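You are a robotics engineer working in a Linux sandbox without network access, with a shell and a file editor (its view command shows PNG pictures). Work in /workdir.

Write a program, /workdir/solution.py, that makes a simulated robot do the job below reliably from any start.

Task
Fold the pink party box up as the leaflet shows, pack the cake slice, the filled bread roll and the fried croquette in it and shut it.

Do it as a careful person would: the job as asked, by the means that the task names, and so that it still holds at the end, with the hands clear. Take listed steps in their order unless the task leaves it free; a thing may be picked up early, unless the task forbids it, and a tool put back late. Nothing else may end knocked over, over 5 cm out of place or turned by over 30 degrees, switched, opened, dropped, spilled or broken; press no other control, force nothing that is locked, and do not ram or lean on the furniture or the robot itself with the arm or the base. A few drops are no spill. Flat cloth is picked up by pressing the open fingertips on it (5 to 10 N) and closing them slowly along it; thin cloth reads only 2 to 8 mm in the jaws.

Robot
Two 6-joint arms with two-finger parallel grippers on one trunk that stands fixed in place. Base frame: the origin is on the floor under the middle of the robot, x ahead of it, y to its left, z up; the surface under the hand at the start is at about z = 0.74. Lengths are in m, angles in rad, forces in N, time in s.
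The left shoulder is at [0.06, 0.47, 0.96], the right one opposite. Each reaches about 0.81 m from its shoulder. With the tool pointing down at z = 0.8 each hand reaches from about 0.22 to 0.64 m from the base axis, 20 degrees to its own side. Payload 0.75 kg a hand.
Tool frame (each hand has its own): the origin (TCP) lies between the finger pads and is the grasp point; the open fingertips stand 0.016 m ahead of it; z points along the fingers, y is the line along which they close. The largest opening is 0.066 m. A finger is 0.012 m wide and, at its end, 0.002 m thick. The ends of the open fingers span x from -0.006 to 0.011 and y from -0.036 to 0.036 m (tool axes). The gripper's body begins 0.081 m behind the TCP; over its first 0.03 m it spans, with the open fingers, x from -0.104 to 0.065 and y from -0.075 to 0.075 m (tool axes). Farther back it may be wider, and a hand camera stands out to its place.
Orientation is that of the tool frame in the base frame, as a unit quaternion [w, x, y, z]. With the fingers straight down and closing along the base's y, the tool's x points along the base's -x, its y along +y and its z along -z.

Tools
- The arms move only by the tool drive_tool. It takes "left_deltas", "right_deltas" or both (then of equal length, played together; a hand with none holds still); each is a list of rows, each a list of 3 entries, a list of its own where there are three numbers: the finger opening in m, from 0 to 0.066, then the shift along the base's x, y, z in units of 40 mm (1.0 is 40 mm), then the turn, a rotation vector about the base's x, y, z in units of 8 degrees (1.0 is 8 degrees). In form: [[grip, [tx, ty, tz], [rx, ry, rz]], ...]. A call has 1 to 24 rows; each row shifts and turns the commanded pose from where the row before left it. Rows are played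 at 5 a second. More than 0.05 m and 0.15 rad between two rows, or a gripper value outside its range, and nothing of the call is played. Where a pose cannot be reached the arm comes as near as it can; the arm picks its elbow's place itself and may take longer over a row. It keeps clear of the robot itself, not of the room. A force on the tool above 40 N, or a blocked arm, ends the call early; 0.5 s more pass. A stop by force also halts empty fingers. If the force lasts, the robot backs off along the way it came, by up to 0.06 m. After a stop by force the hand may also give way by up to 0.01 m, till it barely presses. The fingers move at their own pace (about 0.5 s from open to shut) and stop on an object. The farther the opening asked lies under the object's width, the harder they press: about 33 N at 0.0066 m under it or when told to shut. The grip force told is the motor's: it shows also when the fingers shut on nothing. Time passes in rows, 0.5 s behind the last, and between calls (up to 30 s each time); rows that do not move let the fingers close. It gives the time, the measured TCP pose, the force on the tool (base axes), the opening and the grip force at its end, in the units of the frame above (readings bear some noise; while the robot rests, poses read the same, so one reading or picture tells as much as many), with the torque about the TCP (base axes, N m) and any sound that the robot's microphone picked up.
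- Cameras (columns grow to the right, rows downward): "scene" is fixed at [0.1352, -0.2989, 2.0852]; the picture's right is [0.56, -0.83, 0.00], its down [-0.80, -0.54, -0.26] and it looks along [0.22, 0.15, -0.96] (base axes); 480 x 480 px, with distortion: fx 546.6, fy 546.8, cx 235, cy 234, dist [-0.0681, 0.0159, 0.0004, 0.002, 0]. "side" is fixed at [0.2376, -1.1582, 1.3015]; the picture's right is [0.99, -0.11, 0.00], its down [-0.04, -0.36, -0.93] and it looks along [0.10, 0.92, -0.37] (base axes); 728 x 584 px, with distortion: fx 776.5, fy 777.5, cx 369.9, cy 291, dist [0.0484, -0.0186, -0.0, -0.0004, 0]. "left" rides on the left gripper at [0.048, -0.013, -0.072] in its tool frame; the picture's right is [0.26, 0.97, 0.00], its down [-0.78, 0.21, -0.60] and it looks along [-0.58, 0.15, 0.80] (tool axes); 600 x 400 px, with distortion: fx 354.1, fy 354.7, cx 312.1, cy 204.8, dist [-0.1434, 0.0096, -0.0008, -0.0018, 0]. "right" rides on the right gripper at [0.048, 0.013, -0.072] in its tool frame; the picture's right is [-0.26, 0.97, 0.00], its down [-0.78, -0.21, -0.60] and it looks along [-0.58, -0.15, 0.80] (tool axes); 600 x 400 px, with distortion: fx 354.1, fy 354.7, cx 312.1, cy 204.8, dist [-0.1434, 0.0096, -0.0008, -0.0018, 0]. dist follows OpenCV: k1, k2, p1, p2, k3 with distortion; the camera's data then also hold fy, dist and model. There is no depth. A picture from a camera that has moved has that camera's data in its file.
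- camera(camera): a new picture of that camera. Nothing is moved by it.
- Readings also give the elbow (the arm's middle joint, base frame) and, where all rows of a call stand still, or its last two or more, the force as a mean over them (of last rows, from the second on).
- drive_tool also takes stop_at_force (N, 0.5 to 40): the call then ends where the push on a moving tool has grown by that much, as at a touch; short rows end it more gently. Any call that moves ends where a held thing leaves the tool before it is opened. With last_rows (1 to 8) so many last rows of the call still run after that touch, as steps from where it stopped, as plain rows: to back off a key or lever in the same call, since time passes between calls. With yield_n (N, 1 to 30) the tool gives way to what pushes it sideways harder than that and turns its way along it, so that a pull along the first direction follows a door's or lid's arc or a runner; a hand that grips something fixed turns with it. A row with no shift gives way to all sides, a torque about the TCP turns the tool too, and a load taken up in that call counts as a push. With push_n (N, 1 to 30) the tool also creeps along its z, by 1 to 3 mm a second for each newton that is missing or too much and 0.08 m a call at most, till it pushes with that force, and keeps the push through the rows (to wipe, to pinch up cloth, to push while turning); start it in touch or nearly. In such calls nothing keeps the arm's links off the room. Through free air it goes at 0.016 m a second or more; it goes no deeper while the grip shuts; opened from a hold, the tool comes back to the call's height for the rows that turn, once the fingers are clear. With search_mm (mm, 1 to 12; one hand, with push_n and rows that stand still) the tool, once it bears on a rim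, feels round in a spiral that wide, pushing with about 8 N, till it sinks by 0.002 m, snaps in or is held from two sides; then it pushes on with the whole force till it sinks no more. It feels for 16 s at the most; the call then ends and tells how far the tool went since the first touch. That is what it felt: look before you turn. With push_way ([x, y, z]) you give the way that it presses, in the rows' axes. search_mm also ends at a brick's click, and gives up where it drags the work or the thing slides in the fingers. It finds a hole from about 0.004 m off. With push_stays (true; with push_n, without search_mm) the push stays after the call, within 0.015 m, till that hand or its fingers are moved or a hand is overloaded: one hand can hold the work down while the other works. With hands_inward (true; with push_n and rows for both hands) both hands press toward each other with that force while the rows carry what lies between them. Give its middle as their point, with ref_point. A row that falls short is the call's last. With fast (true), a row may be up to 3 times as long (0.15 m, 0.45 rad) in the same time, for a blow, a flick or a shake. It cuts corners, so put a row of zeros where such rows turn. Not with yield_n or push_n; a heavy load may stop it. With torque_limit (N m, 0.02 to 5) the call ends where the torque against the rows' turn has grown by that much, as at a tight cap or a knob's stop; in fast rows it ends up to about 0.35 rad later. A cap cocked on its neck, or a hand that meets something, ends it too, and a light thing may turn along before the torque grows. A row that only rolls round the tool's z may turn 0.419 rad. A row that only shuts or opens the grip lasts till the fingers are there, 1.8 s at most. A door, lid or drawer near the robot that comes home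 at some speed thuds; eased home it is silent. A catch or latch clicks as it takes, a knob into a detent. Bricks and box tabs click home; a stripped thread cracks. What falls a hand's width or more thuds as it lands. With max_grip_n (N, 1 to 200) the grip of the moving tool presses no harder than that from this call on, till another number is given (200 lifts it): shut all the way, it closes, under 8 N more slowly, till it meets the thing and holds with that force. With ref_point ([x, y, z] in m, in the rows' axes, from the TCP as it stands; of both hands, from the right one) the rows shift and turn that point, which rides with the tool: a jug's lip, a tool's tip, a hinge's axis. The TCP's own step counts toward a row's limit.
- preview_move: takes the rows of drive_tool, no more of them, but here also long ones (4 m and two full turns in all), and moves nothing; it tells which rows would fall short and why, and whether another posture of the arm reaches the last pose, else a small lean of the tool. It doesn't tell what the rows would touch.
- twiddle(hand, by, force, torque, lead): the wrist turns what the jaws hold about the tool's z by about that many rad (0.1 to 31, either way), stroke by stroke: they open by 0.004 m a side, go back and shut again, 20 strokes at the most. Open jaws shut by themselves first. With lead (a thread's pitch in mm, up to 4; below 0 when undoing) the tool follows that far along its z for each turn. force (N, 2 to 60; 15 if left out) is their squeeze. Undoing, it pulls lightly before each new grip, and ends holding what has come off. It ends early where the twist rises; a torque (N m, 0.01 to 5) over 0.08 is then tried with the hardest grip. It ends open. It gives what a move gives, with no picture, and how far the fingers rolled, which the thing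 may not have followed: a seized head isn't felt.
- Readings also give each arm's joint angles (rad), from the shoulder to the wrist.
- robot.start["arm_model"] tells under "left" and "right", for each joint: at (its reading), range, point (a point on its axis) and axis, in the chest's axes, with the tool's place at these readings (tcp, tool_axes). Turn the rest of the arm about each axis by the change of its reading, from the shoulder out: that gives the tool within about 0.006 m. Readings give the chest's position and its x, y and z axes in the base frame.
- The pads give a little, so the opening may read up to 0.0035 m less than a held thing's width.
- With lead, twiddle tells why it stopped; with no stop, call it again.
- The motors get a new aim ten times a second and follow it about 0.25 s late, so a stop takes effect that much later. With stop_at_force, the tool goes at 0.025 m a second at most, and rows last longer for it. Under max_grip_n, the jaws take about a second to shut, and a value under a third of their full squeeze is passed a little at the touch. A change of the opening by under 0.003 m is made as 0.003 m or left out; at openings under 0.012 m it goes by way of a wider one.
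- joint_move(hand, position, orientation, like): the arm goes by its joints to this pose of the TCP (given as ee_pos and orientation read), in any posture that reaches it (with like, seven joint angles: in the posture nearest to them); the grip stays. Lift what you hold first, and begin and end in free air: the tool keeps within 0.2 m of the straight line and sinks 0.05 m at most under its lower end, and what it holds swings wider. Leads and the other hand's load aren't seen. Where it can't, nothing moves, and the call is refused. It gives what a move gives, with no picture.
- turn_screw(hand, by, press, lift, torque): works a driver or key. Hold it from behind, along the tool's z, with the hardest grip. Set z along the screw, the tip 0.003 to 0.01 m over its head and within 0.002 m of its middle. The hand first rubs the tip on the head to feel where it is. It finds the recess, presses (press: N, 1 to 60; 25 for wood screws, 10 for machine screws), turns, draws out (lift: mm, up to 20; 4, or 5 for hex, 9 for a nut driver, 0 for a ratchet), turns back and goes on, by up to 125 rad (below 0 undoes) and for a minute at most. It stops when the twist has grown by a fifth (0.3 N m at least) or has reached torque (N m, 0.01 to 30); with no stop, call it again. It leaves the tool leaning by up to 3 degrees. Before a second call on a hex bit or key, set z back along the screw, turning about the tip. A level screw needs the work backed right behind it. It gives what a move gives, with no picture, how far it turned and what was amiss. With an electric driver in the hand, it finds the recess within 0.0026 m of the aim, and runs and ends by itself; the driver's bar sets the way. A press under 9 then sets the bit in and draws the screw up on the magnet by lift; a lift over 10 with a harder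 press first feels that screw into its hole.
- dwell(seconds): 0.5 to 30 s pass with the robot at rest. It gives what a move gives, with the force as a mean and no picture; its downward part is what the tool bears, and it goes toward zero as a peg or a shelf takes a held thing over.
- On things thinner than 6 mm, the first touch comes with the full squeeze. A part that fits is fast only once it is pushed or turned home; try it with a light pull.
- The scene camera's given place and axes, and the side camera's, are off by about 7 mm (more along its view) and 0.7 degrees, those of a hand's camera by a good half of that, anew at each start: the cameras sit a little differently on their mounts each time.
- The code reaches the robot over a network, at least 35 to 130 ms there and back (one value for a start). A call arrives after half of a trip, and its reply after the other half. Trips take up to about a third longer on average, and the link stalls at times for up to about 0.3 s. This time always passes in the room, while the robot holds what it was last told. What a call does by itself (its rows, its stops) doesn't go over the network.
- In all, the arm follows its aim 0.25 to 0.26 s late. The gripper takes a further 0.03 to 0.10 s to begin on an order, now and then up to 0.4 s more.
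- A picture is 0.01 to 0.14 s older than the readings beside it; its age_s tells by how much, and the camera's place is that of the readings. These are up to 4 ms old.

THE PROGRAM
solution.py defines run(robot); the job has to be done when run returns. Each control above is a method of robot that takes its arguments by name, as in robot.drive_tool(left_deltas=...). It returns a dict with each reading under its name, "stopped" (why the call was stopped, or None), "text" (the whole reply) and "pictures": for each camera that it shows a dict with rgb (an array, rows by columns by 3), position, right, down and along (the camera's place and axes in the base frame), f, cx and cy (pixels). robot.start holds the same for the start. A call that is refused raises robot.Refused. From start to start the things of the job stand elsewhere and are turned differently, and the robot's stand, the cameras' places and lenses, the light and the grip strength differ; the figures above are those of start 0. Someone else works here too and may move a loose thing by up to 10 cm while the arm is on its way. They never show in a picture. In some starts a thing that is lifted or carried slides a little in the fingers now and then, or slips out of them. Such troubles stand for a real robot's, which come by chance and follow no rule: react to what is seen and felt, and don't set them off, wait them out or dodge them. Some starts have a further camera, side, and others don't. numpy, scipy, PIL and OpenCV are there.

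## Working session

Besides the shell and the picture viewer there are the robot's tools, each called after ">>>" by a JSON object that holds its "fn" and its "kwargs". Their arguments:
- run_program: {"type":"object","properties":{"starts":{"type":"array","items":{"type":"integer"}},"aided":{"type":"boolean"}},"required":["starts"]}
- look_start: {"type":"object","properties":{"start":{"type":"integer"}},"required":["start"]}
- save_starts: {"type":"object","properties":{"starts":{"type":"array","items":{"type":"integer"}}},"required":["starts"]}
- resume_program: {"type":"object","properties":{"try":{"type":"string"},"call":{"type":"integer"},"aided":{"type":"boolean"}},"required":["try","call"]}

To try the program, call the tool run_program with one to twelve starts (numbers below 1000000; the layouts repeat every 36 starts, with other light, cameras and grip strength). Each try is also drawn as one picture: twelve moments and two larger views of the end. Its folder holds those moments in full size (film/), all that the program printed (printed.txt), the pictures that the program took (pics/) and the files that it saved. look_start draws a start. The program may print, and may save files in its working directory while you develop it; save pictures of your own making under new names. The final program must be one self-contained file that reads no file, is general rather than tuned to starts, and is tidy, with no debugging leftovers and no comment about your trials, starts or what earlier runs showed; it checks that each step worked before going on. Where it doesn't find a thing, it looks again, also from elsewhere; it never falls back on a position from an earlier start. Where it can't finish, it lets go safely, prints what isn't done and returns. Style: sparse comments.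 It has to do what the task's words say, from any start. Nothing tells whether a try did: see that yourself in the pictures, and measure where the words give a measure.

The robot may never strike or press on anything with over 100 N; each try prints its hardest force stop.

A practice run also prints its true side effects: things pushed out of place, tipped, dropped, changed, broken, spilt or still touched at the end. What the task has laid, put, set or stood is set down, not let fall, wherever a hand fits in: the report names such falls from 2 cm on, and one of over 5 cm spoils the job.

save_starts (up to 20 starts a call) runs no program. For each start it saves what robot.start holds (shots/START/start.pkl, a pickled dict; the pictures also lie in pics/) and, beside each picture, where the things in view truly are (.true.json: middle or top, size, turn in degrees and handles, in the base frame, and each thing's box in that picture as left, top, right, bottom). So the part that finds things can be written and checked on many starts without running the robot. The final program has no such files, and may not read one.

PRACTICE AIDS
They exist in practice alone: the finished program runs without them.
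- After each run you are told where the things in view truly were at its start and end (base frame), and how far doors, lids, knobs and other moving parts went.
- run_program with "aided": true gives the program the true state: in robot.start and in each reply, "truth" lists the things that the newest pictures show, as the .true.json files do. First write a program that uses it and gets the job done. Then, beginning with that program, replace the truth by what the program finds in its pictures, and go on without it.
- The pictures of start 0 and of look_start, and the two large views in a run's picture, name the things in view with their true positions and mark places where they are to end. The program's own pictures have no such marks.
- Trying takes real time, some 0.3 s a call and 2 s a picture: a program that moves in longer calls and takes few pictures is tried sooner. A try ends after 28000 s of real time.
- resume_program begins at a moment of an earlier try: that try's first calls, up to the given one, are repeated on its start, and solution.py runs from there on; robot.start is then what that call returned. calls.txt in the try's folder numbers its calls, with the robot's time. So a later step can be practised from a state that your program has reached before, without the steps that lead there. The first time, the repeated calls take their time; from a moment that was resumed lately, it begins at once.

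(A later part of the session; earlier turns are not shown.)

>>> {"fn": "run_program", "kwargs": {"starts": [3,7,13,34,29,5], "aided": true}}

```text
start 3: the program ran to its end; ended at 1446 s after 697 calls; force stops 0; side effects: none; picture: runs/072_start3/film.png
truly, at the start (base frame, m): pink party box middle [0.36, 0.214, 0.741], turned 160.0 degrees; cake slice middle [0.309, -0.135, 0.754], turned -137.0 degrees; pink party box inside top [0.359, 0.212, 0.743], turned 160.0 degrees; filled bread roll middle [0.353, -0.237, 0.754], turned -61.0 degrees; fried croquette middle [0.44, -0.207, 0.75], turned 161.0 degrees; pink party box back wall middle [0.326, 0.124, 0.741], turned to -0.0 degrees (shut 90.0, open 0.0); pink party box right back ear middle [0.224, 0.165, 0.741], turned to 0.0 degrees (shut 90.0, open 0.0); pink party box lid flap middle [0.265, -0.042, 0.741], turned to -0.0 degrees (shut 90.0, open 0.0); pink party box lid middle [0.295, 0.039, 0.741], turned to -0.0 degrees (shut 90.0, open 0.0); pink party box left lid wing middle [0.386, 0.002, 0.741], turned to 0.0 degrees (shut 90.0, open 0.0); pink party box right side middle [0.256, 0.252, 0.741], turned to -0.0 degrees (shut 90.0, open 0.0); pink party box left back ear middle [0.431, 0.089, 0.741], turned to 0.0 degrees (shut 90.0, open 0.0); pink party box left side middle [0.463, 0.175, 0.741], turned to -0.0 degrees (shut 90.0, open 0.0); pink party box right lid wing middle [0.202, 0.07, 0.741], turned to 0.0 degrees (shut 90.0, open 0.0); pink party box front wall middle [0.393, 0.304, 0.741], turned to -0.0 degrees (shut 90.0, open 0.0); pink party box right front ear middle [0.288, 0.339, 0.741], turned to -0.0 degrees (shut 90.0, open 0.0)
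truly, at the end (base frame, m): pink party box middle [0.384, 0.003, 0.741], turned -1.0 degrees; cake slice middle [0.409, -0.006, 0.757], turned 179.0 degrees; pink party box inside top [0.384, 0.004, 0.743], turned -1.0 degrees; pink party box wall top middle [0.383, -0.061, 0.799], turned to 94.0 degrees (shut 90.0, open 0.0); pink party box left front ear middle [0.331, -0.06, 0.77], turned to 89.6 degrees (shut 90.0, open 0.0); pink party box front wall middle [0.383, -0.064, 0.771], turned to 89.5 degrees (shut 90.0, open 0.0); pink party box inner wall middle [0.383, -0.057, 0.77], turned to 85.3 degrees (shut 90.0, open 0.0); pink party box lid flap middle [0.383, -0.052, 0.769], turned to 84.8 degrees (shut 90.0, open 0.0); pink party box left side middle [0.303, 0.004, 0.771], turned to 90.7 degrees (shut 90.0, open 0.0); pink party box left lid wing middle [0.307, 0.009, 0.775], turned to 90.2 degrees (shut 90.0, open 0.0); pink party box right front ear middle [0.435, -0.062, 0.77], turned to 89.6 degrees (shut 90.0, open 0.0); pink party box lid middle [0.384, 0.01, 0.796], turned to 95.0 degrees (shut 90.0, open 0.0); pink party box left back ear middle [0.333, 0.067, 0.77], turned to 89.9 degrees (shut 90.0, open 0.0); pink party box back wall middle [0.385, 0.07, 0.771], turned to 88.0 degrees (shut 90.0, open 0.0); pink party box right side middle [0.465, 0.001, 0.771], turned to 90.4 degrees (shut 90.0, open 0.0); party box leaflet middle [0.681, 0.199, 0.873], turned -94.0 degrees
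truly, parts that move: pink party box back wall turns from 90 (shut) to 0 (open) degrees: -0 at the start, -0.7 to 90.6 on the way, 88 at the end; pink party box right back ear turns from 90 (shut) to 0 (open) degrees: 0 at the start, -74.9 to 172 on the way, 89.5 at the end; pink party box lid flap turns from 90 (shut) to 0 (open) degrees: -0 at the start, -0 to 118.1 on the way, 84.8 at the end; pink party box lid turns from 90 (shut) to 0 (open) degrees: -0 at the start, -0.3 to 95 on the way, 95 at the end; pink party box left lid wing turns from 90 (shut) to 0 (open) degrees: 0 at the start, 0 to 172 on the way, 90.2 at the end; pink party box right side turns from 90 (shut) to 0 (open) degrees: -0 at the start, -0 to 160.1 on the way, 90.4 at the end; pink party box left back ear turns from 90 (shut) to 0 (open) degrees: 0 at the start, -77.3 to 168.8 on the way, 89.9 at the end; pink party box left side turns from 90 (shut) to 0 (open) degrees: -0 at the start, -0 to 160.8 on the way, 90.7 at the end
1 trying again: the croquette is not held well
2 trying again: something is in the way of the fingers
2 trying again: something is in the way of the fingers
2 trying again: something is in the way of the fingers
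2 trying again: something is in the way of the fingers
17 DONE at call 697 cpu 189

start 7: the program ran to its end; ended at 1147 s after 498 calls; force stops 0; side effects: none; picture: runs/072_start7/film.png
truly, at the start (base frame, m): pink party box middle [0.395, 0.075, 0.741], turned -41.0 degrees; cake slice middle [0.608, -0.082, 0.754], turned 167.0 degrees; pink party box inside top [0.396, 0.076, 0.743], turned -41.0 degrees; filled bread roll middle [0.376, -0.224, 0.754], turned 155.0 degrees; fried croquette middle [0.498, -0.189, 0.75], turned -14.0 degrees; pink party box left side middle [0.311, 0.147, 0.741], turned to -0.0 degrees (shut 90.0, open 0.0); pink party box left front ear middle [0.251, 0.077, 0.741], turned to -0.0 degrees (shut 90.0, open 0.0); pink party box left back ear middle [0.372, 0.217, 0.741], turned to 0.0 degrees (shut 90.0, open 0.0); pink party box front wall middle [0.333, 0.002, 0.741], turned to -0.0 degrees (shut 90.0, open 0.0); pink party box back wall middle [0.458, 0.147, 0.741], turned to -0.0 degrees (shut 90.0, open 0.0); pink party box wall top middle [0.311, -0.022, 0.741], turned to -0.0 degrees (shut 90.0, open 0.0); pink party box inner wall middle [0.291, -0.047, 0.741], turned to -0.0 degrees (shut 90.0, open 0.0); pink party box right side middle [0.479, 0.002, 0.741], turned to -0.0 degrees (shut 90.0, open 0.0); pink party box left lid wing middle [0.445, 0.282, 0.741], turned to 0.0 degrees (shut 90.0, open 0.0); pink party box right front ear middle [0.418, -0.068, 0.741], turned to -0.0 degrees (shut 90.0, open 0.0); pink party box lid middle [0.517, 0.216, 0.741], turned to -0.0 degrees (shut 90.0, open 0.0)
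truly, at the end (base frame, m): pink party box middle [0.383, 0.005, 0.741], turned -1.0 degrees; cake slice middle [0.407, -0.005, 0.757], turned 179.0 degrees; pink party box inside top [0.383, 0.007, 0.743], turned -1.0 degrees; filled bread roll middle [0.341, 0.006, 0.757], turned 161.0 degrees; fried croquette middle [0.387, 0.044, 0.753], turned 1.0 degrees; pink party box wall top middle [0.382, -0.059, 0.799], turned to 93.3 degrees (shut 90.0, open 0.0); pink party box left front ear middle [0.33, -0.058, 0.77], turned to 89.6 degrees (shut 90.0, open 0.0); pink party box front wall middle [0.382, -0.062, 0.771], turned to 89.5 degrees (shut 90.0, open 0.0); pink party box inner wall middle [0.382, -0.055, 0.77], turned to 85.9 degrees (shut 90.0, open 0.0); pink party box lid flap middle [0.382, -0.05, 0.768], turned to 84.7 degrees (shut 90.0, open 0.0); pink party box left side middle [0.302, 0.006, 0.771], turned to 90.1 degrees (shut 90.0, open 0.0); pink party box left lid wing middle [0.306, 0.011, 0.775], turned to 89.9 degrees (shut 90.0, open 0.0); pink party box lid middle [0.383, 0.012, 0.796], turned to 95.0 degrees (shut 90.0, open 0.0); pink party box right front ear middle [0.434, -0.059, 0.77], turned to 89.6 degrees (shut 90.0, open 0.0); pink party box left back ear middle [0.332, 0.069, 0.77], turned to 89.9 degrees (shut 90.0, open 0.0); pink party box back wall middle [0.384, 0.072, 0.771], turned to 88.0 degrees (shut 90.0, open 0.0)
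truly, parts that move: pink party box left side turns from 90 (shut) to 0 (open) degrees: -0 at the start, -0 to 160.9 on the way, 90.1 at the end; pink party box left front ear turns from 90 (shut) to 0 (open) degrees: -0 at the start, -77.9 to 158 on the way, 89.6 at the end; pink party box left back ear turns from 90 (shut) to 0 (open) degrees: 0 at the start, -77.8 to 169.1 on the way, 89.9 at the end; pink party box front wall turns from 90 (shut) to 0 (open) degrees: -0 at the start, -0 to 90.5 on the way, 89.5 at the end; pink party box back wall turns from 90 (shut) to 0 (open) degrees: -0 at the start, -0.5 to 90.6 on the way, 88 at the end; pink party box wall top turns from 90 (shut) to 0 (open) degrees: -0 at the start, -0 to 96.6 on the way, 93.3 at the end; pink party box inner wall turns from 90 (shut) to 0 (open) degrees: -0 at the start, -0 to 110.9 on the way, 85.9 at the end; pink party box right side turns from 90 (shut) to 0 (open) degrees: -0 at the start, -0 to 160.7 on the way, 90.8 at the end
14 trying again: the croquette is not held well
17 DONE at call 498 cpu 171

start 13: the program ran to its end; ended at 1042 s after 468 calls; force stops 0; side effects: none; picture: runs/072_start13/film.png
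truly, at the start (base frame, m): pink party box middle [0.298, 0.002, 0.741], turned -8.0 degrees; cake slice middle [0.498, -0.076, 0.754], turned 99.0 degrees; pink party box inside top [0.298, 0.004, 0.743], turned -8.0 degrees; filled bread roll middle [0.272, -0.262, 0.754], turned 39.0 degrees; fried croquette middle [0.346, -0.31, 0.75], turned 86.0 degrees; pink party box left side middle [0.189, 0.018, 0.741], turned to -0.0 degrees (shut 90.0, open 0.0); pink party box back wall middle [0.312, 0.097, 0.741], turned to -0.0 degrees (shut 90.0, open 0.0); pink party box front wall middle [0.285, -0.092, 0.741], turned to -0.0 degrees (shut 90.0, open 0.0); pink party box inner wall middle [0.275, -0.156, 0.741], turned to -0.0 degrees (shut 90.0, open 0.0); pink party box wall top middle [0.28, -0.125, 0.741], turned to -0.0 degrees (shut 90.0, open 0.0); pink party box right side middle [0.408, -0.013, 0.741], turned to -0.0 degrees (shut 90.0, open 0.0); pink party box left back ear middle [0.202, 0.11, 0.741], turned to 0.0 degrees (shut 90.0, open 0.0); pink party box left front ear middle [0.176, -0.074, 0.741], turned to -0.0 degrees (shut 90.0, open 0.0); pink party box right front ear middle [0.394, -0.105, 0.741], turned to -0.0 degrees (shut 90.0, open 0.0); pink party box right back ear middle [0.421, 0.078, 0.741], turned to 0.0 degrees (shut 90.0, open 0.0); pink party box lid middle [0.325, 0.187, 0.741], turned to -0.0 degrees (shut 90.0, open 0.0)
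truly, at the end (base frame, m): pink party box middle [0.373, 0.006, 0.741], turned -1.0 degrees; cake slice middle [0.396, -0.008, 0.757], turned 180.0 degrees; pink party box inside top [0.373, 0.008, 0.743], turned -1.0 degrees; filled bread roll middle [0.325, 0.006, 0.757], turned 39.0 degrees; fried croquette middle [0.371, 0.044, 0.753], turned 0.0 degrees; pink party box wall top middle [0.373, -0.058, 0.8], turned to 83.7 degrees (shut 90.0, open 0.0); pink party box left front ear middle [0.321, -0.057, 0.77], turned to 89.6 degrees (shut 90.0, open 0.0); pink party box front wall middle [0.373, -0.061, 0.771], turned to 89.6 degrees (shut 90.0, open 0.0); pink party box inner wall middle [0.373, -0.054, 0.772], turned to 95.5 degrees (shut 90.0, open 0.0); pink party box lid flap middle [0.373, -0.049, 0.771], turned to 85.7 degrees (shut 90.0, open 0.0); pink party box left lid wing middle [0.297, 0.011, 0.776], turned to 91.1 degrees (shut 90.0, open 0.0); pink party box left side middle [0.292, 0.007, 0.771], turned to 90.2 degrees (shut 90.0, open 0.0); pink party box lid middle [0.373, 0.013, 0.797], turned to 94.1 degrees (shut 90.0, open 0.0); pink party box right front ear middle [0.424, -0.058, 0.77], turned to 89.6 degrees (shut 90.0, open 0.0); pink party box left back ear middle [0.322, 0.07, 0.77], turned to 89.5 degrees (shut 90.0, open 0.0); pink party box back wall middle [0.374, 0.074, 0.771], turned to 88.0 degrees (shut 90.0, open 0.0)
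truly, parts that move: pink party box left side turns from 90 (shut) to 0 (open) degrees: -0 at the start, -0 to 160.9 on the way, 90.2 at the end; pink party box back wall turns from 90 (shut) to 0 (open) degrees: -0 at the start, -0.3 to 90.5 on the way, 88 at the end; pink party box front wall turns from 90 (shut) to 0 (open) degrees: -0 at the start, -0 to 90.5 on the way, 89.6 at the end; pink party box inner wall turns from 90 (shut) to 0 (open) degrees: -0 at the start, -0 to 106.7 on the way, 95.5 at the end; pink party box wall top turns from 90 (shut) to 0 (open) degrees: -0 at the start, -0 to 96.8 on the way, 83.7 at the end; pink party box right side turns from 90 (shut) to 0 (open) degrees: -0 at the start, -0 to 161 on the way, 90.6 at the end; pink party box left back ear turns from 90 (shut) to 0 (open) degrees: 0 at the start, -77.9 to 160.8 on the way, 89.5 at the end; pink party box left front ear turns from 90 (shut) to 0 (open) degrees: -0 at the start, -77.9 to 156.6 on the way, 89.6 at the end
17 DONE at call 468 cpu 144

start 34: the program ran to its end; ended at 469 s after 208 calls; force stops 0; side effects: none; picture: runs/072_start34/film.png
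truly, at the start (base frame, m): pink party box middle [0.304, 0.119, 0.741], turned -9.0 degrees; cake slice middle [0.326, -0.173, 0.754], turned -179.0 degrees; pink party box inside top [0.305, 0.121, 0.743], turned -9.0 degrees; filled bread roll middle [0.438, -0.114, 0.754], turned 145.0 degrees; fried croquette middle [0.291, -0.304, 0.75], turned 66.0 degrees; pink party box right front ear middle [0.399, 0.01, 0.741], turned to -0.0 degrees (shut 90.0, open 0.0); pink party box front wall middle [0.289, 0.024, 0.741], turned to -0.0 degrees (shut 90.0, open 0.0); pink party box right side middle [0.414, 0.101, 0.741], turned to -0.0 degrees (shut 90.0, open 0.0); pink party box wall top middle [0.284, -0.008, 0.741], turned to -0.0 degrees (shut 90.0, open 0.0); pink party box inner wall middle [0.279, -0.039, 0.741], turned to -0.0 degrees (shut 90.0, open 0.0); pink party box right back ear middle [0.428, 0.193, 0.741], turned to 0.0 degrees (shut 90.0, open 0.0); pink party box back wall middle [0.32, 0.213, 0.741], turned to -0.0 degrees (shut 90.0, open 0.0); party box leaflet middle [0.618, 0.112, 0.873], turned -94.0 degrees; pink party box left front ear middle [0.18, 0.045, 0.741], turned to -0.0 degrees (shut 90.0, open 0.0); pink party box left side middle [0.195, 0.137, 0.741], turned to -0.0 degrees (shut 90.0, open 0.0); pink party box left back ear middle [0.21, 0.228, 0.741], turned to 0.0 degrees (shut 90.0, open 0.0)
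truly, at the end (base frame, m): pink party box middle [0.388, 0.095, 0.742], turned -6.0 degrees; cake slice middle [0.384, -0.282, 0.754], turned 177.0 degrees; pink party box inside top [0.388, 0.096, 0.743], turned -6.0 degrees; filled bread roll middle [0.488, -0.282, 0.754], turned 139.0 degrees; fried croquette middle [0.291, -0.304, 0.75], turned 66.0 degrees; pink party box lid flap middle [0.418, 0.365, 0.742], turned to 0.0 degrees (shut 90.0, open 0.0); pink party box left lid wing middle [0.311, 0.294, 0.742], turned to 0.1 degrees (shut 90.0, open 0.0); pink party box lid middle [0.408, 0.28, 0.742], turned to -0.0 degrees (shut 90.0, open 0.0); pink party box right lid wing middle [0.506, 0.272, 0.742], turned to 0.0 degrees (shut 90.0, open 0.0); pink party box left back ear middle [0.288, 0.199, 0.742], turned to 0.0 degrees (shut 90.0, open 0.0); pink party box back wall middle [0.398, 0.19, 0.742], turned to 0.0 degrees (shut 90.0, open 0.0)
truly, parts that move: pink party box right front ear turns from 90 (shut) to 0 (open) degrees: -0 at the start, -77.6 to -0 on the way, -42.5 at the end; pink party box front wall turns from 90 (shut) to 0 (open) degrees: -0 at the start, -0 to 0.2 on the way, 0.2 at the end; pink party box right side turns from 90 (shut) to 0 (open) degrees: -0 at the start, -0 to 160.9 on the way, 89.2 at the end; pink party box wall top turns from 90 (shut) to 0 (open) degrees: -0 at the start, -0 to 0.1 on the way, -0 at the end; pink party box inner wall turns from 90 (shut) to 0 (open) degrees: -0 at the start, -0 to -0 on the way, 0 at the end; pink party box right back ear turns from 90 (shut) to 0 (open) degrees: 0 at the start, -77.5 to 0 on the way, -42.5 at the end; pink party box back wall turns from 90 (shut) to 0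 (open) degrees: -0 at the start, -0.4 to -0 on the way, 0 at the end; pink party box left front ear turns from 90 (shut) to 0 (open) degrees: -0 at the start, -0 to 0.2 on the way, 0.2 at the end
3 trying again: no place is found for the next step
3 trying again: no place is found for the next step
3 trying again: no place is found for the next step
3 trying again: no place is found for the next step
3 trying again: no place is found for the next step
3 NOT DONE fold up a side cpu 51

start 29: the program ran to its end; ended at 60 s after 23 calls; force stops 0; side effects: none; picture: runs/072_start29/film.png
truly, at the start (base frame, m): pink party box middle [0.484, 0.316, 0.741], turned 176.0 degrees; cake slice middle [0.382, -0.093, 0.754], turned 158.0 degrees; pink party box inside top [0.483, 0.314, 0.743], turned 176.0 degrees; filled bread roll middle [0.474, -0.166, 0.754], turned 37.0 degrees; fried croquette middle [0.571, -0.125, 0.75], turned 72.0 degrees; pink party box right back ear middle [0.366, 0.232, 0.741], turned to 0.0 degrees (shut 90.0, open 0.0); pink party box right lid wing middle [0.371, 0.134, 0.741], turned to 0.0 degrees (shut 90.0, open 0.0); pink party box right side middle [0.373, 0.324, 0.741], turned to -0.0 degrees (shut 90.0, open 0.0); pink party box back wall middle [0.476, 0.22, 0.741], turned to -0.0 degrees (shut 90.0, open 0.0); pink party box lid middle [0.469, 0.13, 0.741], turned to -0.0 degrees (shut 90.0, open 0.0); pink party box lid flap middle [0.463, 0.044, 0.741], turned to -0.0 degrees (shut 90.0, open 0.0); pink party box right front ear middle [0.381, 0.416, 0.741], turned to -0.0 degrees (shut 90.0, open 0.0); pink party box left back ear middle [0.587, 0.215, 0.741], turned to 0.0 degrees (shut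 90.0, open 0.0); pink party box left lid wing middle [0.567, 0.119, 0.741], turned to 0.0 degrees (shut 90.0, open 0.0); pink party box front wall middle [0.491, 0.411, 0.741], turned to -0.0 degrees (shut 90.0, open 0.0); pink party box left side middle [0.594, 0.307, 0.741], turned to -0.0 degrees (shut 90.0, open 0.0)
truly, at the end (base frame, m): pink party box middle [0.484, 0.316, 0.741], turned 176.0 degrees; cake slice middle [0.382, -0.093, 0.754], turned 158.0 degrees; pink party box inside top [0.483, 0.314, 0.743], turned 176.0 degrees; filled bread roll middle [0.474, -0.166, 0.754], turned 37.0 degrees; fried croquette middle [0.571, -0.125, 0.75], turned 72.0 degrees; pink party box front wall middle [0.491, 0.411, 0.741], turned to -0.0 degrees (shut 90.0, open 0.0); pink party box back wall middle [0.476, 0.22, 0.741], turned to -0.0 degrees (shut 90.0, open 0.0); pink party box left side middle [0.594, 0.307, 0.741], turned to -0.0 degrees (shut 90.0, open 0.0); pink party box right side middle [0.373, 0.324, 0.741], turned to -0.0 degrees (shut 90.0, open 0.0); pink party box wall top middle [0.494, 0.443, 0.741], turned to -0.0 degrees (shut 90.0, open 0.0); pink party box left front ear middle [0.601, 0.399, 0.741], turned to -0.0 degrees (shut 90.0, open 0.0); pink party box left back ear middle [0.587, 0.215, 0.741], turned to 0.0 degrees (shut 90.0, open 0.0); pink party box right front ear middle [0.381, 0.416, 0.741], turned to -0.0 degrees (shut 90.0, open 0.0); pink party box right back ear middle [0.366, 0.232, 0.741], turned to 0.0 degrees (shut 90.0, open 0.0); pink party box inner wall middle [0.496, 0.475, 0.741], turned to -0.0 degrees (shut 90.0, open 0.0); pink party box lid middle [0.469, 0.13, 0.741], turned to -0.0 degrees (shut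 90.0, open 0.0)
truly, parts that move: pink party box right back ear turns from 90 (shut) to 0 (open) degrees: 0 at the start, 0 to 0 on the way, 0 at the end; pink party box right lid wing turns from 90 (shut) to 0 (open) degrees: 0 at the start, 0 to 0 on the way, 0 at the end; pink party box right side turns from 90 (shut) to 0 (open) degrees: -0 at the start, -0 to -0 on the way, -0 at the end; pink party box back wall turns from 90 (shut) to 0 (open) degrees: -0 at the start, -0 to -0 on the way, -0 at the end; pink party box lid turns from 90 (shut) to 0 (open) degrees: -0 at the start, -0 to -0 on the way, -0 at the end; pink party box lid flap turns from 90 (shut) to 0 (open) degrees: -0 at the start, -0 to -0 on the way, -0 at the end; pink party box right front ear turns from 90 (shut) to 0 (open) degrees: -0 at the start, -0 to -0 on the way, -0 at the end; pink party box left back ear turns from 90 (shut) to 0 (open) degrees: 0 at the start, 0 to 0 on the way, 0 at the end
  File "solution.py", line 935, in calibrate
    joints, taken = np.array([arm.kin.inverse(o.p, o.R) for o in options]) * [1, 1, 1, 1, 1, 0.4], []
                    ~~~~~~~~~~~~~~~~~~~~~~~~~~~~~~~~~~~~~~~~~~~~~~~~~~~~~~~^~~~~~~~~~~~~~~~~~~~~~
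ValueError: operands could not be broadcast together with shapes (0,) (6,)  cpu 2

start 5: the program ran to its end; ended at 1191 s after 548 calls; force stops 0; side effects: none; picture: runs/072_start5/film.png
truly, at the start (base frame, m): pink party box middle [0.333, 0.25, 0.741], turned 1.0 degrees; cake slice middle [0.332, -0.127, 0.754], turned -56.0 degrees; pink party box inside top [0.333, 0.252, 0.743], turned 1.0 degrees; filled bread roll middle [0.354, -0.029, 0.754], turned -167.0 degrees; fried croquette middle [0.482, 0.016, 0.75], turned 83.0 degrees; pink party box right back ear middle [0.442, 0.345, 0.741], turned to 0.0 degrees (shut 90.0, open 0.0); pink party box back wall middle [0.331, 0.346, 0.741], turned to -0.0 degrees (shut 90.0, open 0.0); pink party box right lid wing middle [0.427, 0.442, 0.741], turned to 0.0 degrees (shut 90.0, open 0.0); pink party box right side middle [0.444, 0.253, 0.741], turned to -0.0 degrees (shut 90.0, open 0.0); pink party box lid middle [0.329, 0.436, 0.741], turned to -0.0 degrees (shut 90.0, open 0.0); party box leaflet middle [0.66, 0.38, 0.873], turned -103.0 degrees; pink party box right front ear middle [0.446, 0.16, 0.741], turned to -0.0 degrees (shut 90.0, open 0.0); pink party box left back ear middle [0.221, 0.34, 0.741], turned to 0.0 degrees (shut 90.0, open 0.0); pink party box lid flap middle [0.326, 0.522, 0.741], turned to -0.0 degrees (shut 90.0, open 0.0); pink party box left lid wing middle [0.23, 0.436, 0.741], turned to 0.0 degrees (shut 90.0, open 0.0); pink party box front wall middle [0.336, 0.154, 0.741], turned to -0.0 degrees (shut 90.0, open 0.0)
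truly, at the end (base frame, m): pink party box middle [0.379, -0.249, 0.771], turned -151.0 degrees; cake slice middle [0.338, -0.283, 0.754], turned 0.0 degrees; pink party box inside top [0.38, -0.251, 0.773], turned -151.0 degrees; filled bread roll middle [0.435, -0.282, 0.754], turned -165.0 degrees; fried croquette middle [0.518, -0.325, 0.75], turned 89.0 degrees; pink party box right lid wing middle [0.384, -0.462, 0.759], turned to 0.4 degrees (shut 90.0, open 0.0); pink party box right back ear middle [0.364, -0.358, 0.797], turned to 34.8 degrees (shut 90.0, open 0.0); pink party box lid flap middle [0.51, -0.487, 0.752], turned to -0.0 degrees (shut 90.0, open 0.0); pink party box lid middle [0.469, -0.412, 0.76], turned to -1.2 degrees (shut 90.0, open 0.0); pink party box right side middle [0.307, -0.289, 0.799], turned to 89.3 degrees (shut 90.0, open 0.0); pink party box back wall middle [0.425, -0.333, 0.767], turned to -2.3 degrees (shut 90.0, open 0.0); pink party box left back ear middle [0.454, -0.278, 0.799], turned to 94.8 degrees (shut 90.0, open 0.0); pink party box left lid wing middle [0.556, -0.367, 0.761], turned to 0.3 degrees (shut 90.0, open 0.0); pink party box right front ear middle [0.302, -0.218, 0.802], turned to 86.7 degrees (shut 90.0, open 0.0); party box leaflet middle [0.66, 0.38, 0.873], turned -103.0 degrees; pink party box inner wall middle [0.344, -0.186, 0.832], turned to 63.2 degrees (shut 90.0, open 0.0)
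truly, parts that move: pink party box right back ear turns from 90 (shut) to 0 (open) degrees: 0 at the start, -77 to 166.8 on the way, 34.8 at the end; pink party box back wall turns from 90 (shut) to 0 (open) degrees: -0 at the start, -2.3 to 0.2 on the way, -2.3 at the end; pink party box right lid wing turns from 90 (shut) to 0 (open) degrees: 0 at the start, 0 to 0.4 on the way, 0.4 at the end; pink party box right side turns from 90 (shut) to 0 (open) degrees: -0 at the start, -0 to 160.7 on the way, 89.3 at the end; pink party box lid turns from 90 (shut) to 0 (open) degrees: -0 at the start, -1.2 to 0.1 on the way, -1.2 at the end; pink party box right front ear turns from 90 (shut) to 0 (open) degrees: -0 at the start, -77.1 to 156.3 on the way, 86.7 at the end; pink party box left back ear turns from 90 (shut) to 0 (open) degrees: 0 at the start, -77.6 to 170.7 on the way, 94.8 at the end; pink party box lid flap turns from 90 (shut) to 0 (open) degrees: -0 at the start, -0 to -0 on the way, -0 at the end
9 trying again: stopped in row 16 (right hand): the held thing left the 
9 while looking again: the box is not found
9 trying again: the box has moved
9 while looking again: the box is not found
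9 while looking again: the box is not found
9 trying again: the box has moved
9 while looking again: the box is not found
9 NOT DONE lock the front wall cpu 158
```

```bash
cd /workdir; sed -n '/=== step 9/,$p' runs/072_start5/log.txt | cut -c1-210 | head -70
```

```text
=== step 9 lock the front wall from call 305 cpu 111
square [426.  24.  13.] m=17 l:17(things) c=2 z=[ 0.1 -0.4] b=[ 0.2 -0.9] 0
#307 confirm 38/2 at 427,25,13 err [1.6 4.3 0.6] |
  #308 approach l:e=[-1 -2  2] F=[ 0 -1  2] g=48 |
  #309 pinch l:e=[0 1 1] F=[0 0 2] g=48 |
  #310 shut l:e=[ 0  1 -1] F=[-2  1  4] g=2 | rs=89 box=424,20,13
  #311 open l:e=[ 0  1 -1] F=[-2  2  2] g=24 |
  #312 let_go l:e=[2 1 1] F=[ 7 -6 -2] g=24 |
#316 inspect 663/1 at 426,23,13 err [1.7 3.2 0.3] |
plan [426.  23.  13.] m=4 r:9(things) c=2 z=[0.3 0.1] b=[-0.9 -0.2] 0 l:8(things) c=4 z=[ 0.1 -0.6] b=[ 0.2 -0.8] 0
#320 confirm 57/4 at 426,24,13 err [2.1 4.2 0. ] |
  #321 approach r:e=[1 1 1] F=[2 0 2] g=66 l:e=[ 0 -1  2] F=[ 0 -1  1] g=48 |
  #322 pinch l:e=[1 0 1] F=[2 0 2] g=48 |
  #323 shut l:e=[ 0  1 -2] F=[-2  2  2] g=2 |
#324 confirm 23/3 at 425,23,13 err [ 0.6  3.3 -0.1] |
#325 confirm 191/0 at 425,23,13 err [1.  3.2 0.3] |
  #326 roll_front r:e=[ 5  5 14] F=[ 1  2 10] g=19 | fw=90 wt=97 iw=62 lfe=90 rfe=90 box=426,22,13
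  #327 roll_front r:e=[ 3  7 10] F=[ 5  7 -1] g=32 | iw=54
  #328 shut r:e=[4 3 8] F=[4 6 0] g=20 | wt=93 iw=69 box=427,22,13
  #329 roll_front r:e=[4 3 9] F=[ -7 -10   8] g=20 | box=427,21,14
  #330 roll_front r:e=[4 3 9] F=[-4 -9  6] g=22 | wt=88 iw=74
  #331 open r:e=[2 4 5] F=[-4 -5  3] g=30 | iw=68
  #332 roll_front r:e=[-1  4  2] F=[6 9 0] g=30 | wt=90 iw=65 box=426,19,14
  #333 roll_front r:e=[0 4 3] F=[ 4  7 -4] g=30 | box=425,19,14
  #334 shut r:e=[1 1 2] F=[3 6 0] g=21 | iw=74 box=426,20,14
  #335 roll_front r:e=[2 1 4] F=[ -7 -10   6] g=21 | wt=88 iw=76 box=427,20,14
  #336 roll_front r:e=[3 1 4] F=[-6 -9  4] g=22 | wt=83 iw=82
  #337 open r:e=[0 3 4] F=[-4 -5  3] g=31 | wt=86 iw=72 box=426,20,14
  #338 roll_front r:e=[-1  3  2] F=[4 7 0] g=30 | box=425,18,14
  #339 roll_front r:e=[0 4 3] F=[ 4  9 -3] g=32 | fw=88 iw=68
  #340 shut r:e=[2 1 2] F=[2 3 0] g=20 | iw=80 box=426,20,14
  #341 roll_front r:e=[3 0 4] F=[ -7 -11   5] g=19 | wt=82 iw=84 box=427,20,14
  #342 roll_front r:e=[4 0 5] F=[ -6 -10   4] g=18 | fw=90 wt=75 iw=94
  #343 open r:e=[0 3 3] F=[-5 -6  3] g=30 | fw=88 iw=82
  #344 roll_front r:e=[-1  3  1] F=[ 5  9 -5] g=30 | wt=78 iw=80 box=427,19,14
  #345 roll_front r:e=[-2  4  2] F=[ 4  9 -4] g=34 | iw=75 box=426,18,14
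  #346 shut r:e=[1 0 2] F=[ 2  2 -1] g=16 | iw=94 box=427,21,13
  #347 roll_front r:e=[ 2 -1  2] F=[ -7 -12   4] g=15 | wt=72 iw=100 box=428,21,14
  #348 roll_front r:e=[ 3 -3  3] F=[ -7 -12   5] g=9 | fw=90 wt=70 iw=110 box=429,22,14
  #349 open r:e=[1 0 2] F=[-5 -8  2] g=30 |
  #350 roll_front r:e=[ 4 -1  2] F=[ 5  8 -4] g=30 |
  #351 open l:e=[ 0  2 -2] F=[-3  2  3] g=24 |
  #352 let_go l:e=[1 1 1] F=[ 7 -5 -3] g=24 r:e=[1 1 2] F=[ 5  8 -2] g=30 |
#357 inspect 748/1 574/163 578/133 592/114 at 429,25,14 err [ 0.5  2.7 -0.1] fw~89(90) wt~90(70) iw~89(109) |
square [429.  25.  14.] m=21 l:21(things) c=2 z=[ 0.1 -0.4] b=[ 0.2 -0.9] 0
#359 confirm 53/2 at 431,24,14 err [ 2.3  2.5 -0.4] wt~90(70) iw~89(109) |
  #360 approach l:e=[1 0 1] F=[ 2 -2  2] g=48 |
  #361 pinch l:e=[-1 -2  1] F=[2 0 2] g=48 |
  #362 shut l:e=[-2 -1 -2] F=[2 0 3] g=2 | box=427,22,14
  #363 open l:e=[-4 -1 -3] F=[-4  5  2] g=24 |
  #364 let_go l:e=[-1 -2  1] F=[ 7 -7 -2] g=24 |
#368 inspect 762/2 at 428,24,14 err [ 0.8  2.4 -0.2] wt~90(70) iw~87(109) |
square [428.  24.  14.] m=24 l:24(things) c=0 z=[0. 0.] b=[ 0.2 -1. ] 0
#370 confirm 66/2 at 428,22,14 err [ 1.2  0.4 -0.4] wt~90(70) iw~87(109) |
  #371 approach l:e=[-1  0  0] F=[ 0 -1  3] g=48 |
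  #372 pinch l:e=[3 2 0] F=[ 1 -1  2] g=48 |
  #373 shut l:e=[ 2  4 -5] F=[-1  2  1] g=2 | iw=108 box=428,22,14
  #374 open l:e=[ 1  5 -5] F=[-6  8  2] g=24 |
  #375 let_go l:e=[ 2  1 -1] F=[-1 -1 -4] g=24 |
#379 inspect 767/0 at 429,25,14 err [ 0.6  3.  -0. ] wt~90(70) iw~86(108) |
plan [429.  25.  14.] m=4 r:24(j5) c=2 z=[0.3 0.1] b=[-0.9 -0.2] 0 l:8(things) c=4 z=[ 0.1 -0.6] b=[ 0.2 -0.8] 0
#383 confirm 108/8 at 430,23,14 err [ 1.8  1.5 -0.5] wt~91(70) iw~86(108) |
  #384 approach r:e=[ 3 -2  1] F=[2 0 3] g=66 l:e=[0 1 0] F=[-5  3  3] g=48 |
  #385 pinch l:e=[ 0 -2  1] F=[0 0 2] g=48 |
  #386 shut l:e=[ 0 -1 -2] F=[0 0 1] g=2 | box=427,22,14
#387 confirm 38/7 at 429,23,13 err [ 1.8  0.9 -0.6] wt~91(70) iw~86(108) |
#388 confirm 237/0 at 428,25,14 err [ 0.5  2.8 -0.2] wt~91(70) iw~86(108) |
#389 !! stopped in row 16 (right hand): the held thing left the tool; the commanded pose is now the measured one
trying again: stopped in row 16 (right hand): the held thing left the tool; the commanded pose is now the measured one
  #390 open l:e=[ 1 -3  2] F=[ 6 -4 -3] g=24 | wt=73 iw=98
```

View /workdir/runs/072_start5/film.png

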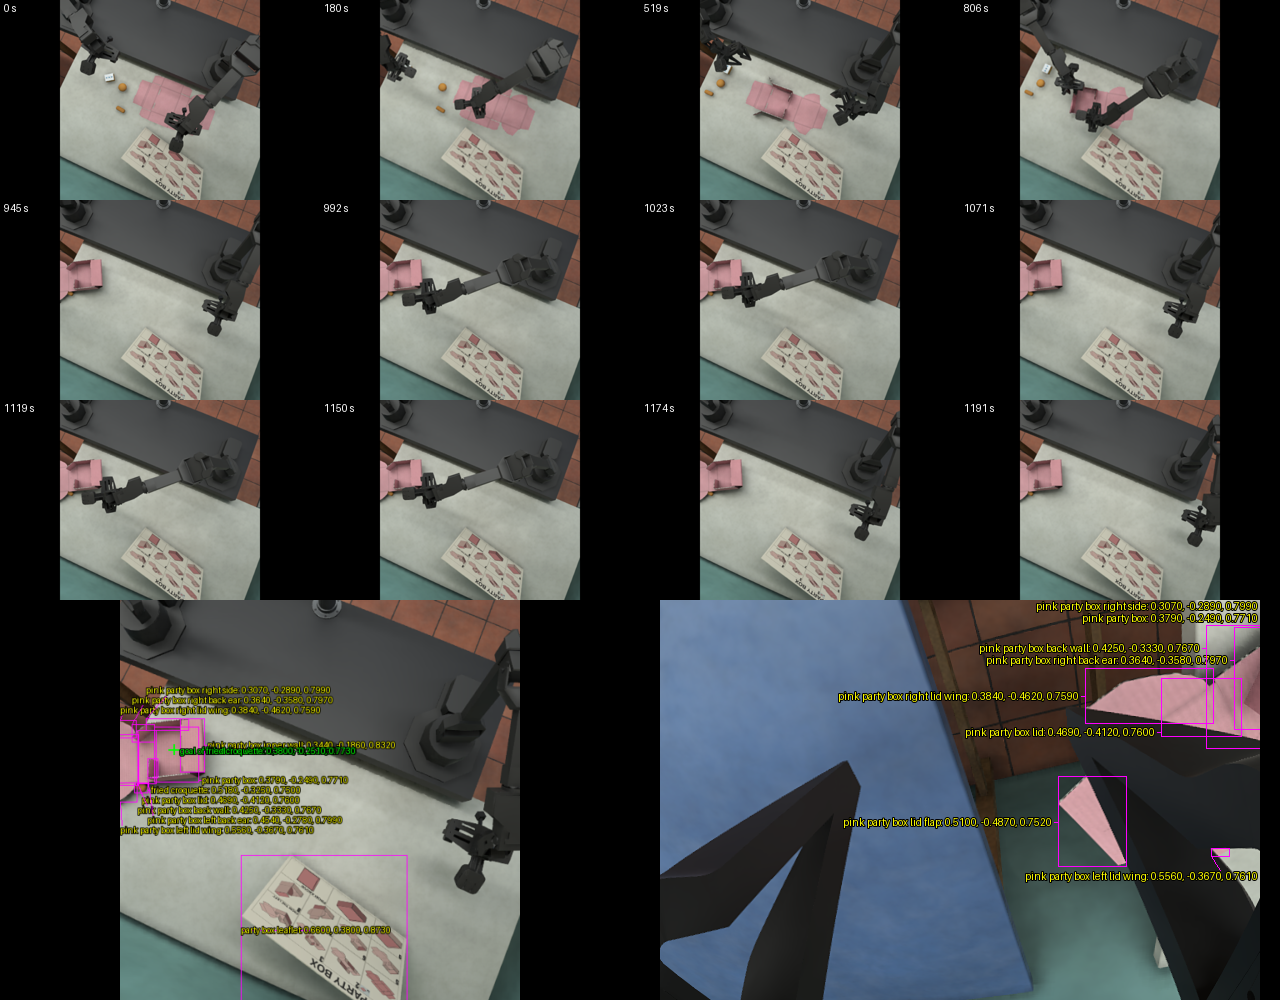

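```bash
cd /workdir && for r in 072_start3 072_start7 072_start13 071_start0 071_start20 071_start34; do echo $r; sed -n '/=== step 9/,/=== step 10/p' runs/$r/log.txt | grep -E "^plan|roll_front|shut r|open r|!!" | cut -c1-130 | head -12; done; sed -n '/=== step 9/,$p' runs/072_start5/log.txt | cut -c1-210 | sed -n '70,82p'
```

```text
072_start3
plan [431.  28.   5.] m=7 r:16(things) c=2 z=[0.3 0. ] b=[-0.9 -0.1] 0 l:7(things) c=4 z=[ 0.1 -0.6] b=[ 0.1 -0.8] 0
  #504 roll_front r:e=[ 4  5 14] F=[2 6 7] g=18 | fw=90 wt=97 iw=62 lfe=90 rfe=90 box=435,31,5
  #505 roll_front r:e=[-1  5  6] F=[5 9 0] g=32 | iw=55 box=434,28,6
  #506 shut r:e=[-1  3  5] F=[3 4 1] g=20 | wt=90 iw=73 box=435,29,6
  #507 roll_front r:e=[2 0 6] F=[ -7 -11   8] g=8 | wt=70 iw=110 box=438,32,6
  #508 roll_front r:e=[3 0 6] F=[ -7 -12   7] g=9 | wt=78 iw=103
  #509 open r:e=[0 2 1] F=[-1 -4  1] g=30 | box=437,30,6
  #510 roll_front r:e=[0 1 1] F=[ 6  8 -3] g=30 |
  #511 roll_front r:e=[0 0 1] F=[ 5  7 -3] g=33 |
  #512 shut r:e=[ 0 -1  0] F=[4 6 0] g=9 | wt=80 iw=100
#513 !! heard: click, click
  #513 roll_front r:e=[0 0 0] F=[ -6 -11   4] g=8 | box=437,32,5
072_start7
plan [418.  24.   4.] m=7 r:10(things) c=2 z=[0.3 0. ] b=[-0.9 -0.1] 0 l:7(things) c=4 z=[ 0.  -0.6] b=[ 0.1 -0.8] 0
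  #289 roll_front r:e=[ 6  5 14] F=[4 5 5] g=18 | fw=90 wt=97 iw=63 rfe=90 box=420,24,3
  #290 roll_front r:e=[3 5 8] F=[ 5  7 -2] g=32 | iw=54 box=419,20,5
  #291 shut r:e=[2 2 7] F=[2 2 0] g=20 | wt=92 iw=71 box=419,21,4
  #292 roll_front r:e=[3 2 8] F=[ -6 -11   7] g=19 | wt=84 iw=80 box=420,21,5
  #293 roll_front r:e=[ 6 -1  7] F=[ -7 -11   9] g=9 | wt=69 iw=111 lfe=90 box=422,24,4
  #294 open r:e=[4 0 7] F=[0 1 0] g=30 | iw=89 box=419,19,5
  #295 roll_front r:e=[1 3 3] F=[ 4  9 -4] g=30 | iw=86
  #296 roll_front r:e=[0 3 2] F=[ 4  9 -4] g=30 | box=418,18,5
  #297 shut r:e=[ 1 -2  2] F=[4 5 0] g=9 | iw=110 box=420,23,4
  #298 roll_front r:e=[ 2 -1  2] F=[ -6 -11   4] g=8 | wt=78 iw=102 box=421,24,4
#299 !! heard: click, click
072_start13
plan [420.  21.   3.] m=6 r:6(things) c=2 z=[0.3 0. ] b=[-0.9 -0.1] 0 l:7(things) c=4 z=[ 0.  -0.6] b=[ 0.  -0.8] 0
  #279 roll_front r:e=[ 6  5 14] F=[2 4 8] g=18 | fw=90 wt=97 iw=62 lfe=90 rfe=90 box=410,22,2
  #280 roll_front r:e=[3 5 7] F=[4 8 0] g=33 | iw=57 box=409,21,2
  #281 shut r:e=[3 3 6] F=[1 3 1] g=21 | wt=93 iw=70 box=410,21,3
  #282 roll_front r:e=[3 3 7] F=[ -7 -12  10] g=20 | box=410,20,3
  #283 roll_front r:e=[4 3 7] F=[-6 -9  8] g=22 | wt=87 iw=76 box=411,21,3
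  #284 open r:e=[3 4 5] F=[-3 -4  3] g=30 | iw=72 box=410,19,3
  #285 roll_front r:e=[-2  3 -1] F=[ 5 10 -3] g=30 | iw=69 box=408,17,4
  #286 roll_front r:e=[-1  3  2] F=[ 4  8 -3] g=32 | box=408,18,3
  #287 shut r:e=[0 0 2] F=[3 2 0] g=16 | wt=77 iw=92 box=410,20,3
  #288 roll_front r:e=[ 2 -1  3] F=[ -7 -10   6] g=8 | wt=74 iw=107 box=412,22,2
#289 !! heard: click, click
071_start0
plan [445.  27.   3.] m=6 r:15(things) c=2 z=[0.3 0. ] b=[-0.9 -0. ] 0 l:6(things) c=4 z=[ 0.  -0.6] b=[ 0.  -0.8] 0
  #326 roll_front r:e=[ 6  5 17] F=[4 8 5] g=18 | fw=90 wt=97 iw=62 rfe=91 box=450,31,2
  #327 roll_front r:e=[3 4 8] F=[ 4  9 -2] g=32 | iw=55 box=448,27,3
  #328 shut r:e=[3 2 7] F=[4 7 0] g=21 | wt=93 iw=69 box=449,28,3
  #329 roll_front r:e=[4 2 8] F=[ -7 -11   7] g=20 | box=449,27,3
  #330 roll_front r:e=[ 7 -1  7] F=[ -8 -11   6] g=9 | wt=69 iw=111 box=451,31,3
  #331 open r:e=[5 0 7] F=[0 1 0] g=30 | wt=71 iw=90 box=449,27,3
  #332 roll_front r:e=[2 1 1] F=[ 6 10 -4] g=30 | box=448,26,3
  #333 roll_front r:e=[2 1 2] F=[ 5 10 -4] g=33 | fw=88 iw=85 box=447,25,3
  #334 shut r:e=[ 3 -3  2] F=[4 7 0] g=9 | iw=109 box=449,28,2 t1
  #335 roll_front r:e=[ 3 -3  2] F=[ -7 -10   3] g=8 | wt=79 iw=102 box=449,29,2 t1
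#336 !! heard: click, click
071_start20
plan [423.  23.   2.] m=7 r:11(things) c=2 z=[0.3 0. ] b=[-0.9 -0. ] 0 l:7(things) c=4 z=[ 0.  -0.6] b=[ 0.  -0.8] 0
  #308 roll_front r:e=[ 4  4 12] F=[4 8 6] g=18 | fw=89 wt=97 iw=64 rfe=90 box=430,24,1
  #309 roll_front r:e=[3 3 7] F=[4 8 0] g=32 | iw=56 box=430,22,2
  #310 shut r:e=[3 2 6] F=[3 6 0] g=20 | wt=93 iw=69 box=430,21,2
  #311 roll_front r:e=[3 1 7] F=[ -6 -10   8] g=20 |
  #312 roll_front r:e=[ 4 -1  6] F=[ -8 -15   9] g=12 | wt=69 iw=108 lfe=91 box=431,24,2
  #313 open r:e=[ 4 -1  6] F=[-1 -1  1] g=30 | wt=72 iw=90 box=430,21,2
  #314 roll_front r:e=[1 1 0] F=[ 5 11 -4] g=30 |
  #315 roll_front r:e=[1 1 0] F=[ 4  8 -4] g=30 | iw=87
  #316 shut r:e=[ 1 -2  0] F=[ 2  5 -1] g=10 | wt=70 iw=109 box=431,22,2
  #317 roll_front r:e=[ 1 -2  0] F=[ -6 -11   4] g=8 | wt=78 iw=102 rs=91 box=431,23,1
#318 !! heard: click, click
071_start34
plan [388.  24.   3.] m=9 r:10(things) c=1 z=[0.2 0. ] b=[-1.  -0.1] 0 l:9(things) c=4 z=[ 0.  -0.4] b=[-0.1  0.9] 0
  #489 roll_front r:e=[ 2  5 16] F=[ 1  5 10] g=18 | fw=90 wt=97 iw=63 rfe=90 box=397,24,2
  #490 roll_front r:e=[-1  6  8] F=[ 3  8 -1] g=32 | iw=54 box=396,21,3
  #491 shut r:e=[-1  3  7] F=[4 5 0] g=20 | wt=93 iw=69 box=396,22,2
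  #492 roll_front r:e=[0 2 8] F=[ -6 -11   8] g=20 | box=397,21,3
  #493 roll_front r:e=[0 3 8] F=[ -6 -11   6] g=22 | wt=87 iw=75
  #494 open r:e=[-4  4  4] F=[ -6 -10   4] g=30 | wt=89 iw=68 box=395,20,3
  #495 roll_front r:e=[-3  3  1] F=[ 5 10 -4] g=30 | box=394,17,3
  #496 roll_front r:e=[-3  3  3] F=[ 6 10 -4] g=31 | iw=66
  #497 shut r:e=[-3  0  2] F=[ 4  6 -1] g=19 | wt=85 iw=80 box=395,19,3
  #498 roll_front r:e=[-2 -1  4] F=[ -6 -12   6] g=16 | wt=74 iw=95 box=396,20,3
  #499 roll_front r:e=[-1 -2  3] F=[ -7 -13   4] g=9 | wt=70 iw=110 box=398,23,2
  #390 open l:e=[ 1 -3  2] F=[ 6 -4 -3] g=24 | wt=73 iw=98
  #391 let_go l:e=[ -2 -17  21] F=[ 5 -7 -3] g=24 r:e=[ 3  4 21] F=[ 7 10 -3] g=17 | box=412,14,12 t13
#396 inspect 0/865 0/836 0/782 0/772 at 428,25,14 err [ 48.5 274.8 164.8] fw~89(50) wt~91(52) iw~86(63) | fw=50 wt=52 iw=63 bw=-2 lfe=88 rbe=35 rfe=87 box=379,-250,-151 t4
#401 inspect 0/338 0/321 0/335 0/336 at 530,-380,59 err [ 151.  -131.  -150.2] fw~89(50) wt~91(52) iw~86(63) | box=379,-249,-151 t2
#409 inspect 0/370 0/343 0/345 0/358 at 518,-380,53 err [ 139.  -131.  -156.2] fw~89(50) wt~91(52) iw~86(63) |
#417 inspect 0/377 0/347 0/350 0/365 at 518,-380,53 err [ 139.  -131.  -156.2] fw~89(50) wt~91(52) iw~86(63) |
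while looking again: the box is not found
square [ 518. -380.   53.] m=27 r:27(things) c=0 z=[0. 0.] b=[ 0.8 -0.6] 0
#423 confirm 0/6 0/12 0/18 0/28 at 518,-380,53 err [ 139.  -131.  -156.2] fw~89(50) wt~91(52) iw~86(63) |
#424 confirm 0/84 0/84 0/84 0/84 at 518,-380,53 err [ 139.  -131.  -156.2] fw~89(50) wt~91(52) iw~86(63) |
trying again: the box has moved
#429 inspect 0/371 0/338 0/347 0/358 at 518,-380,53 err [ 139.  -131.  -156.2] fw~89(50) wt~91(52) iw~86(63) |
#433 inspect 0/346 0/314 0/325 0/336 at 518,-380,53 err [ 139.  -131.  -156.2] fw~89(50) wt~91(52) iw~86(63) |
```

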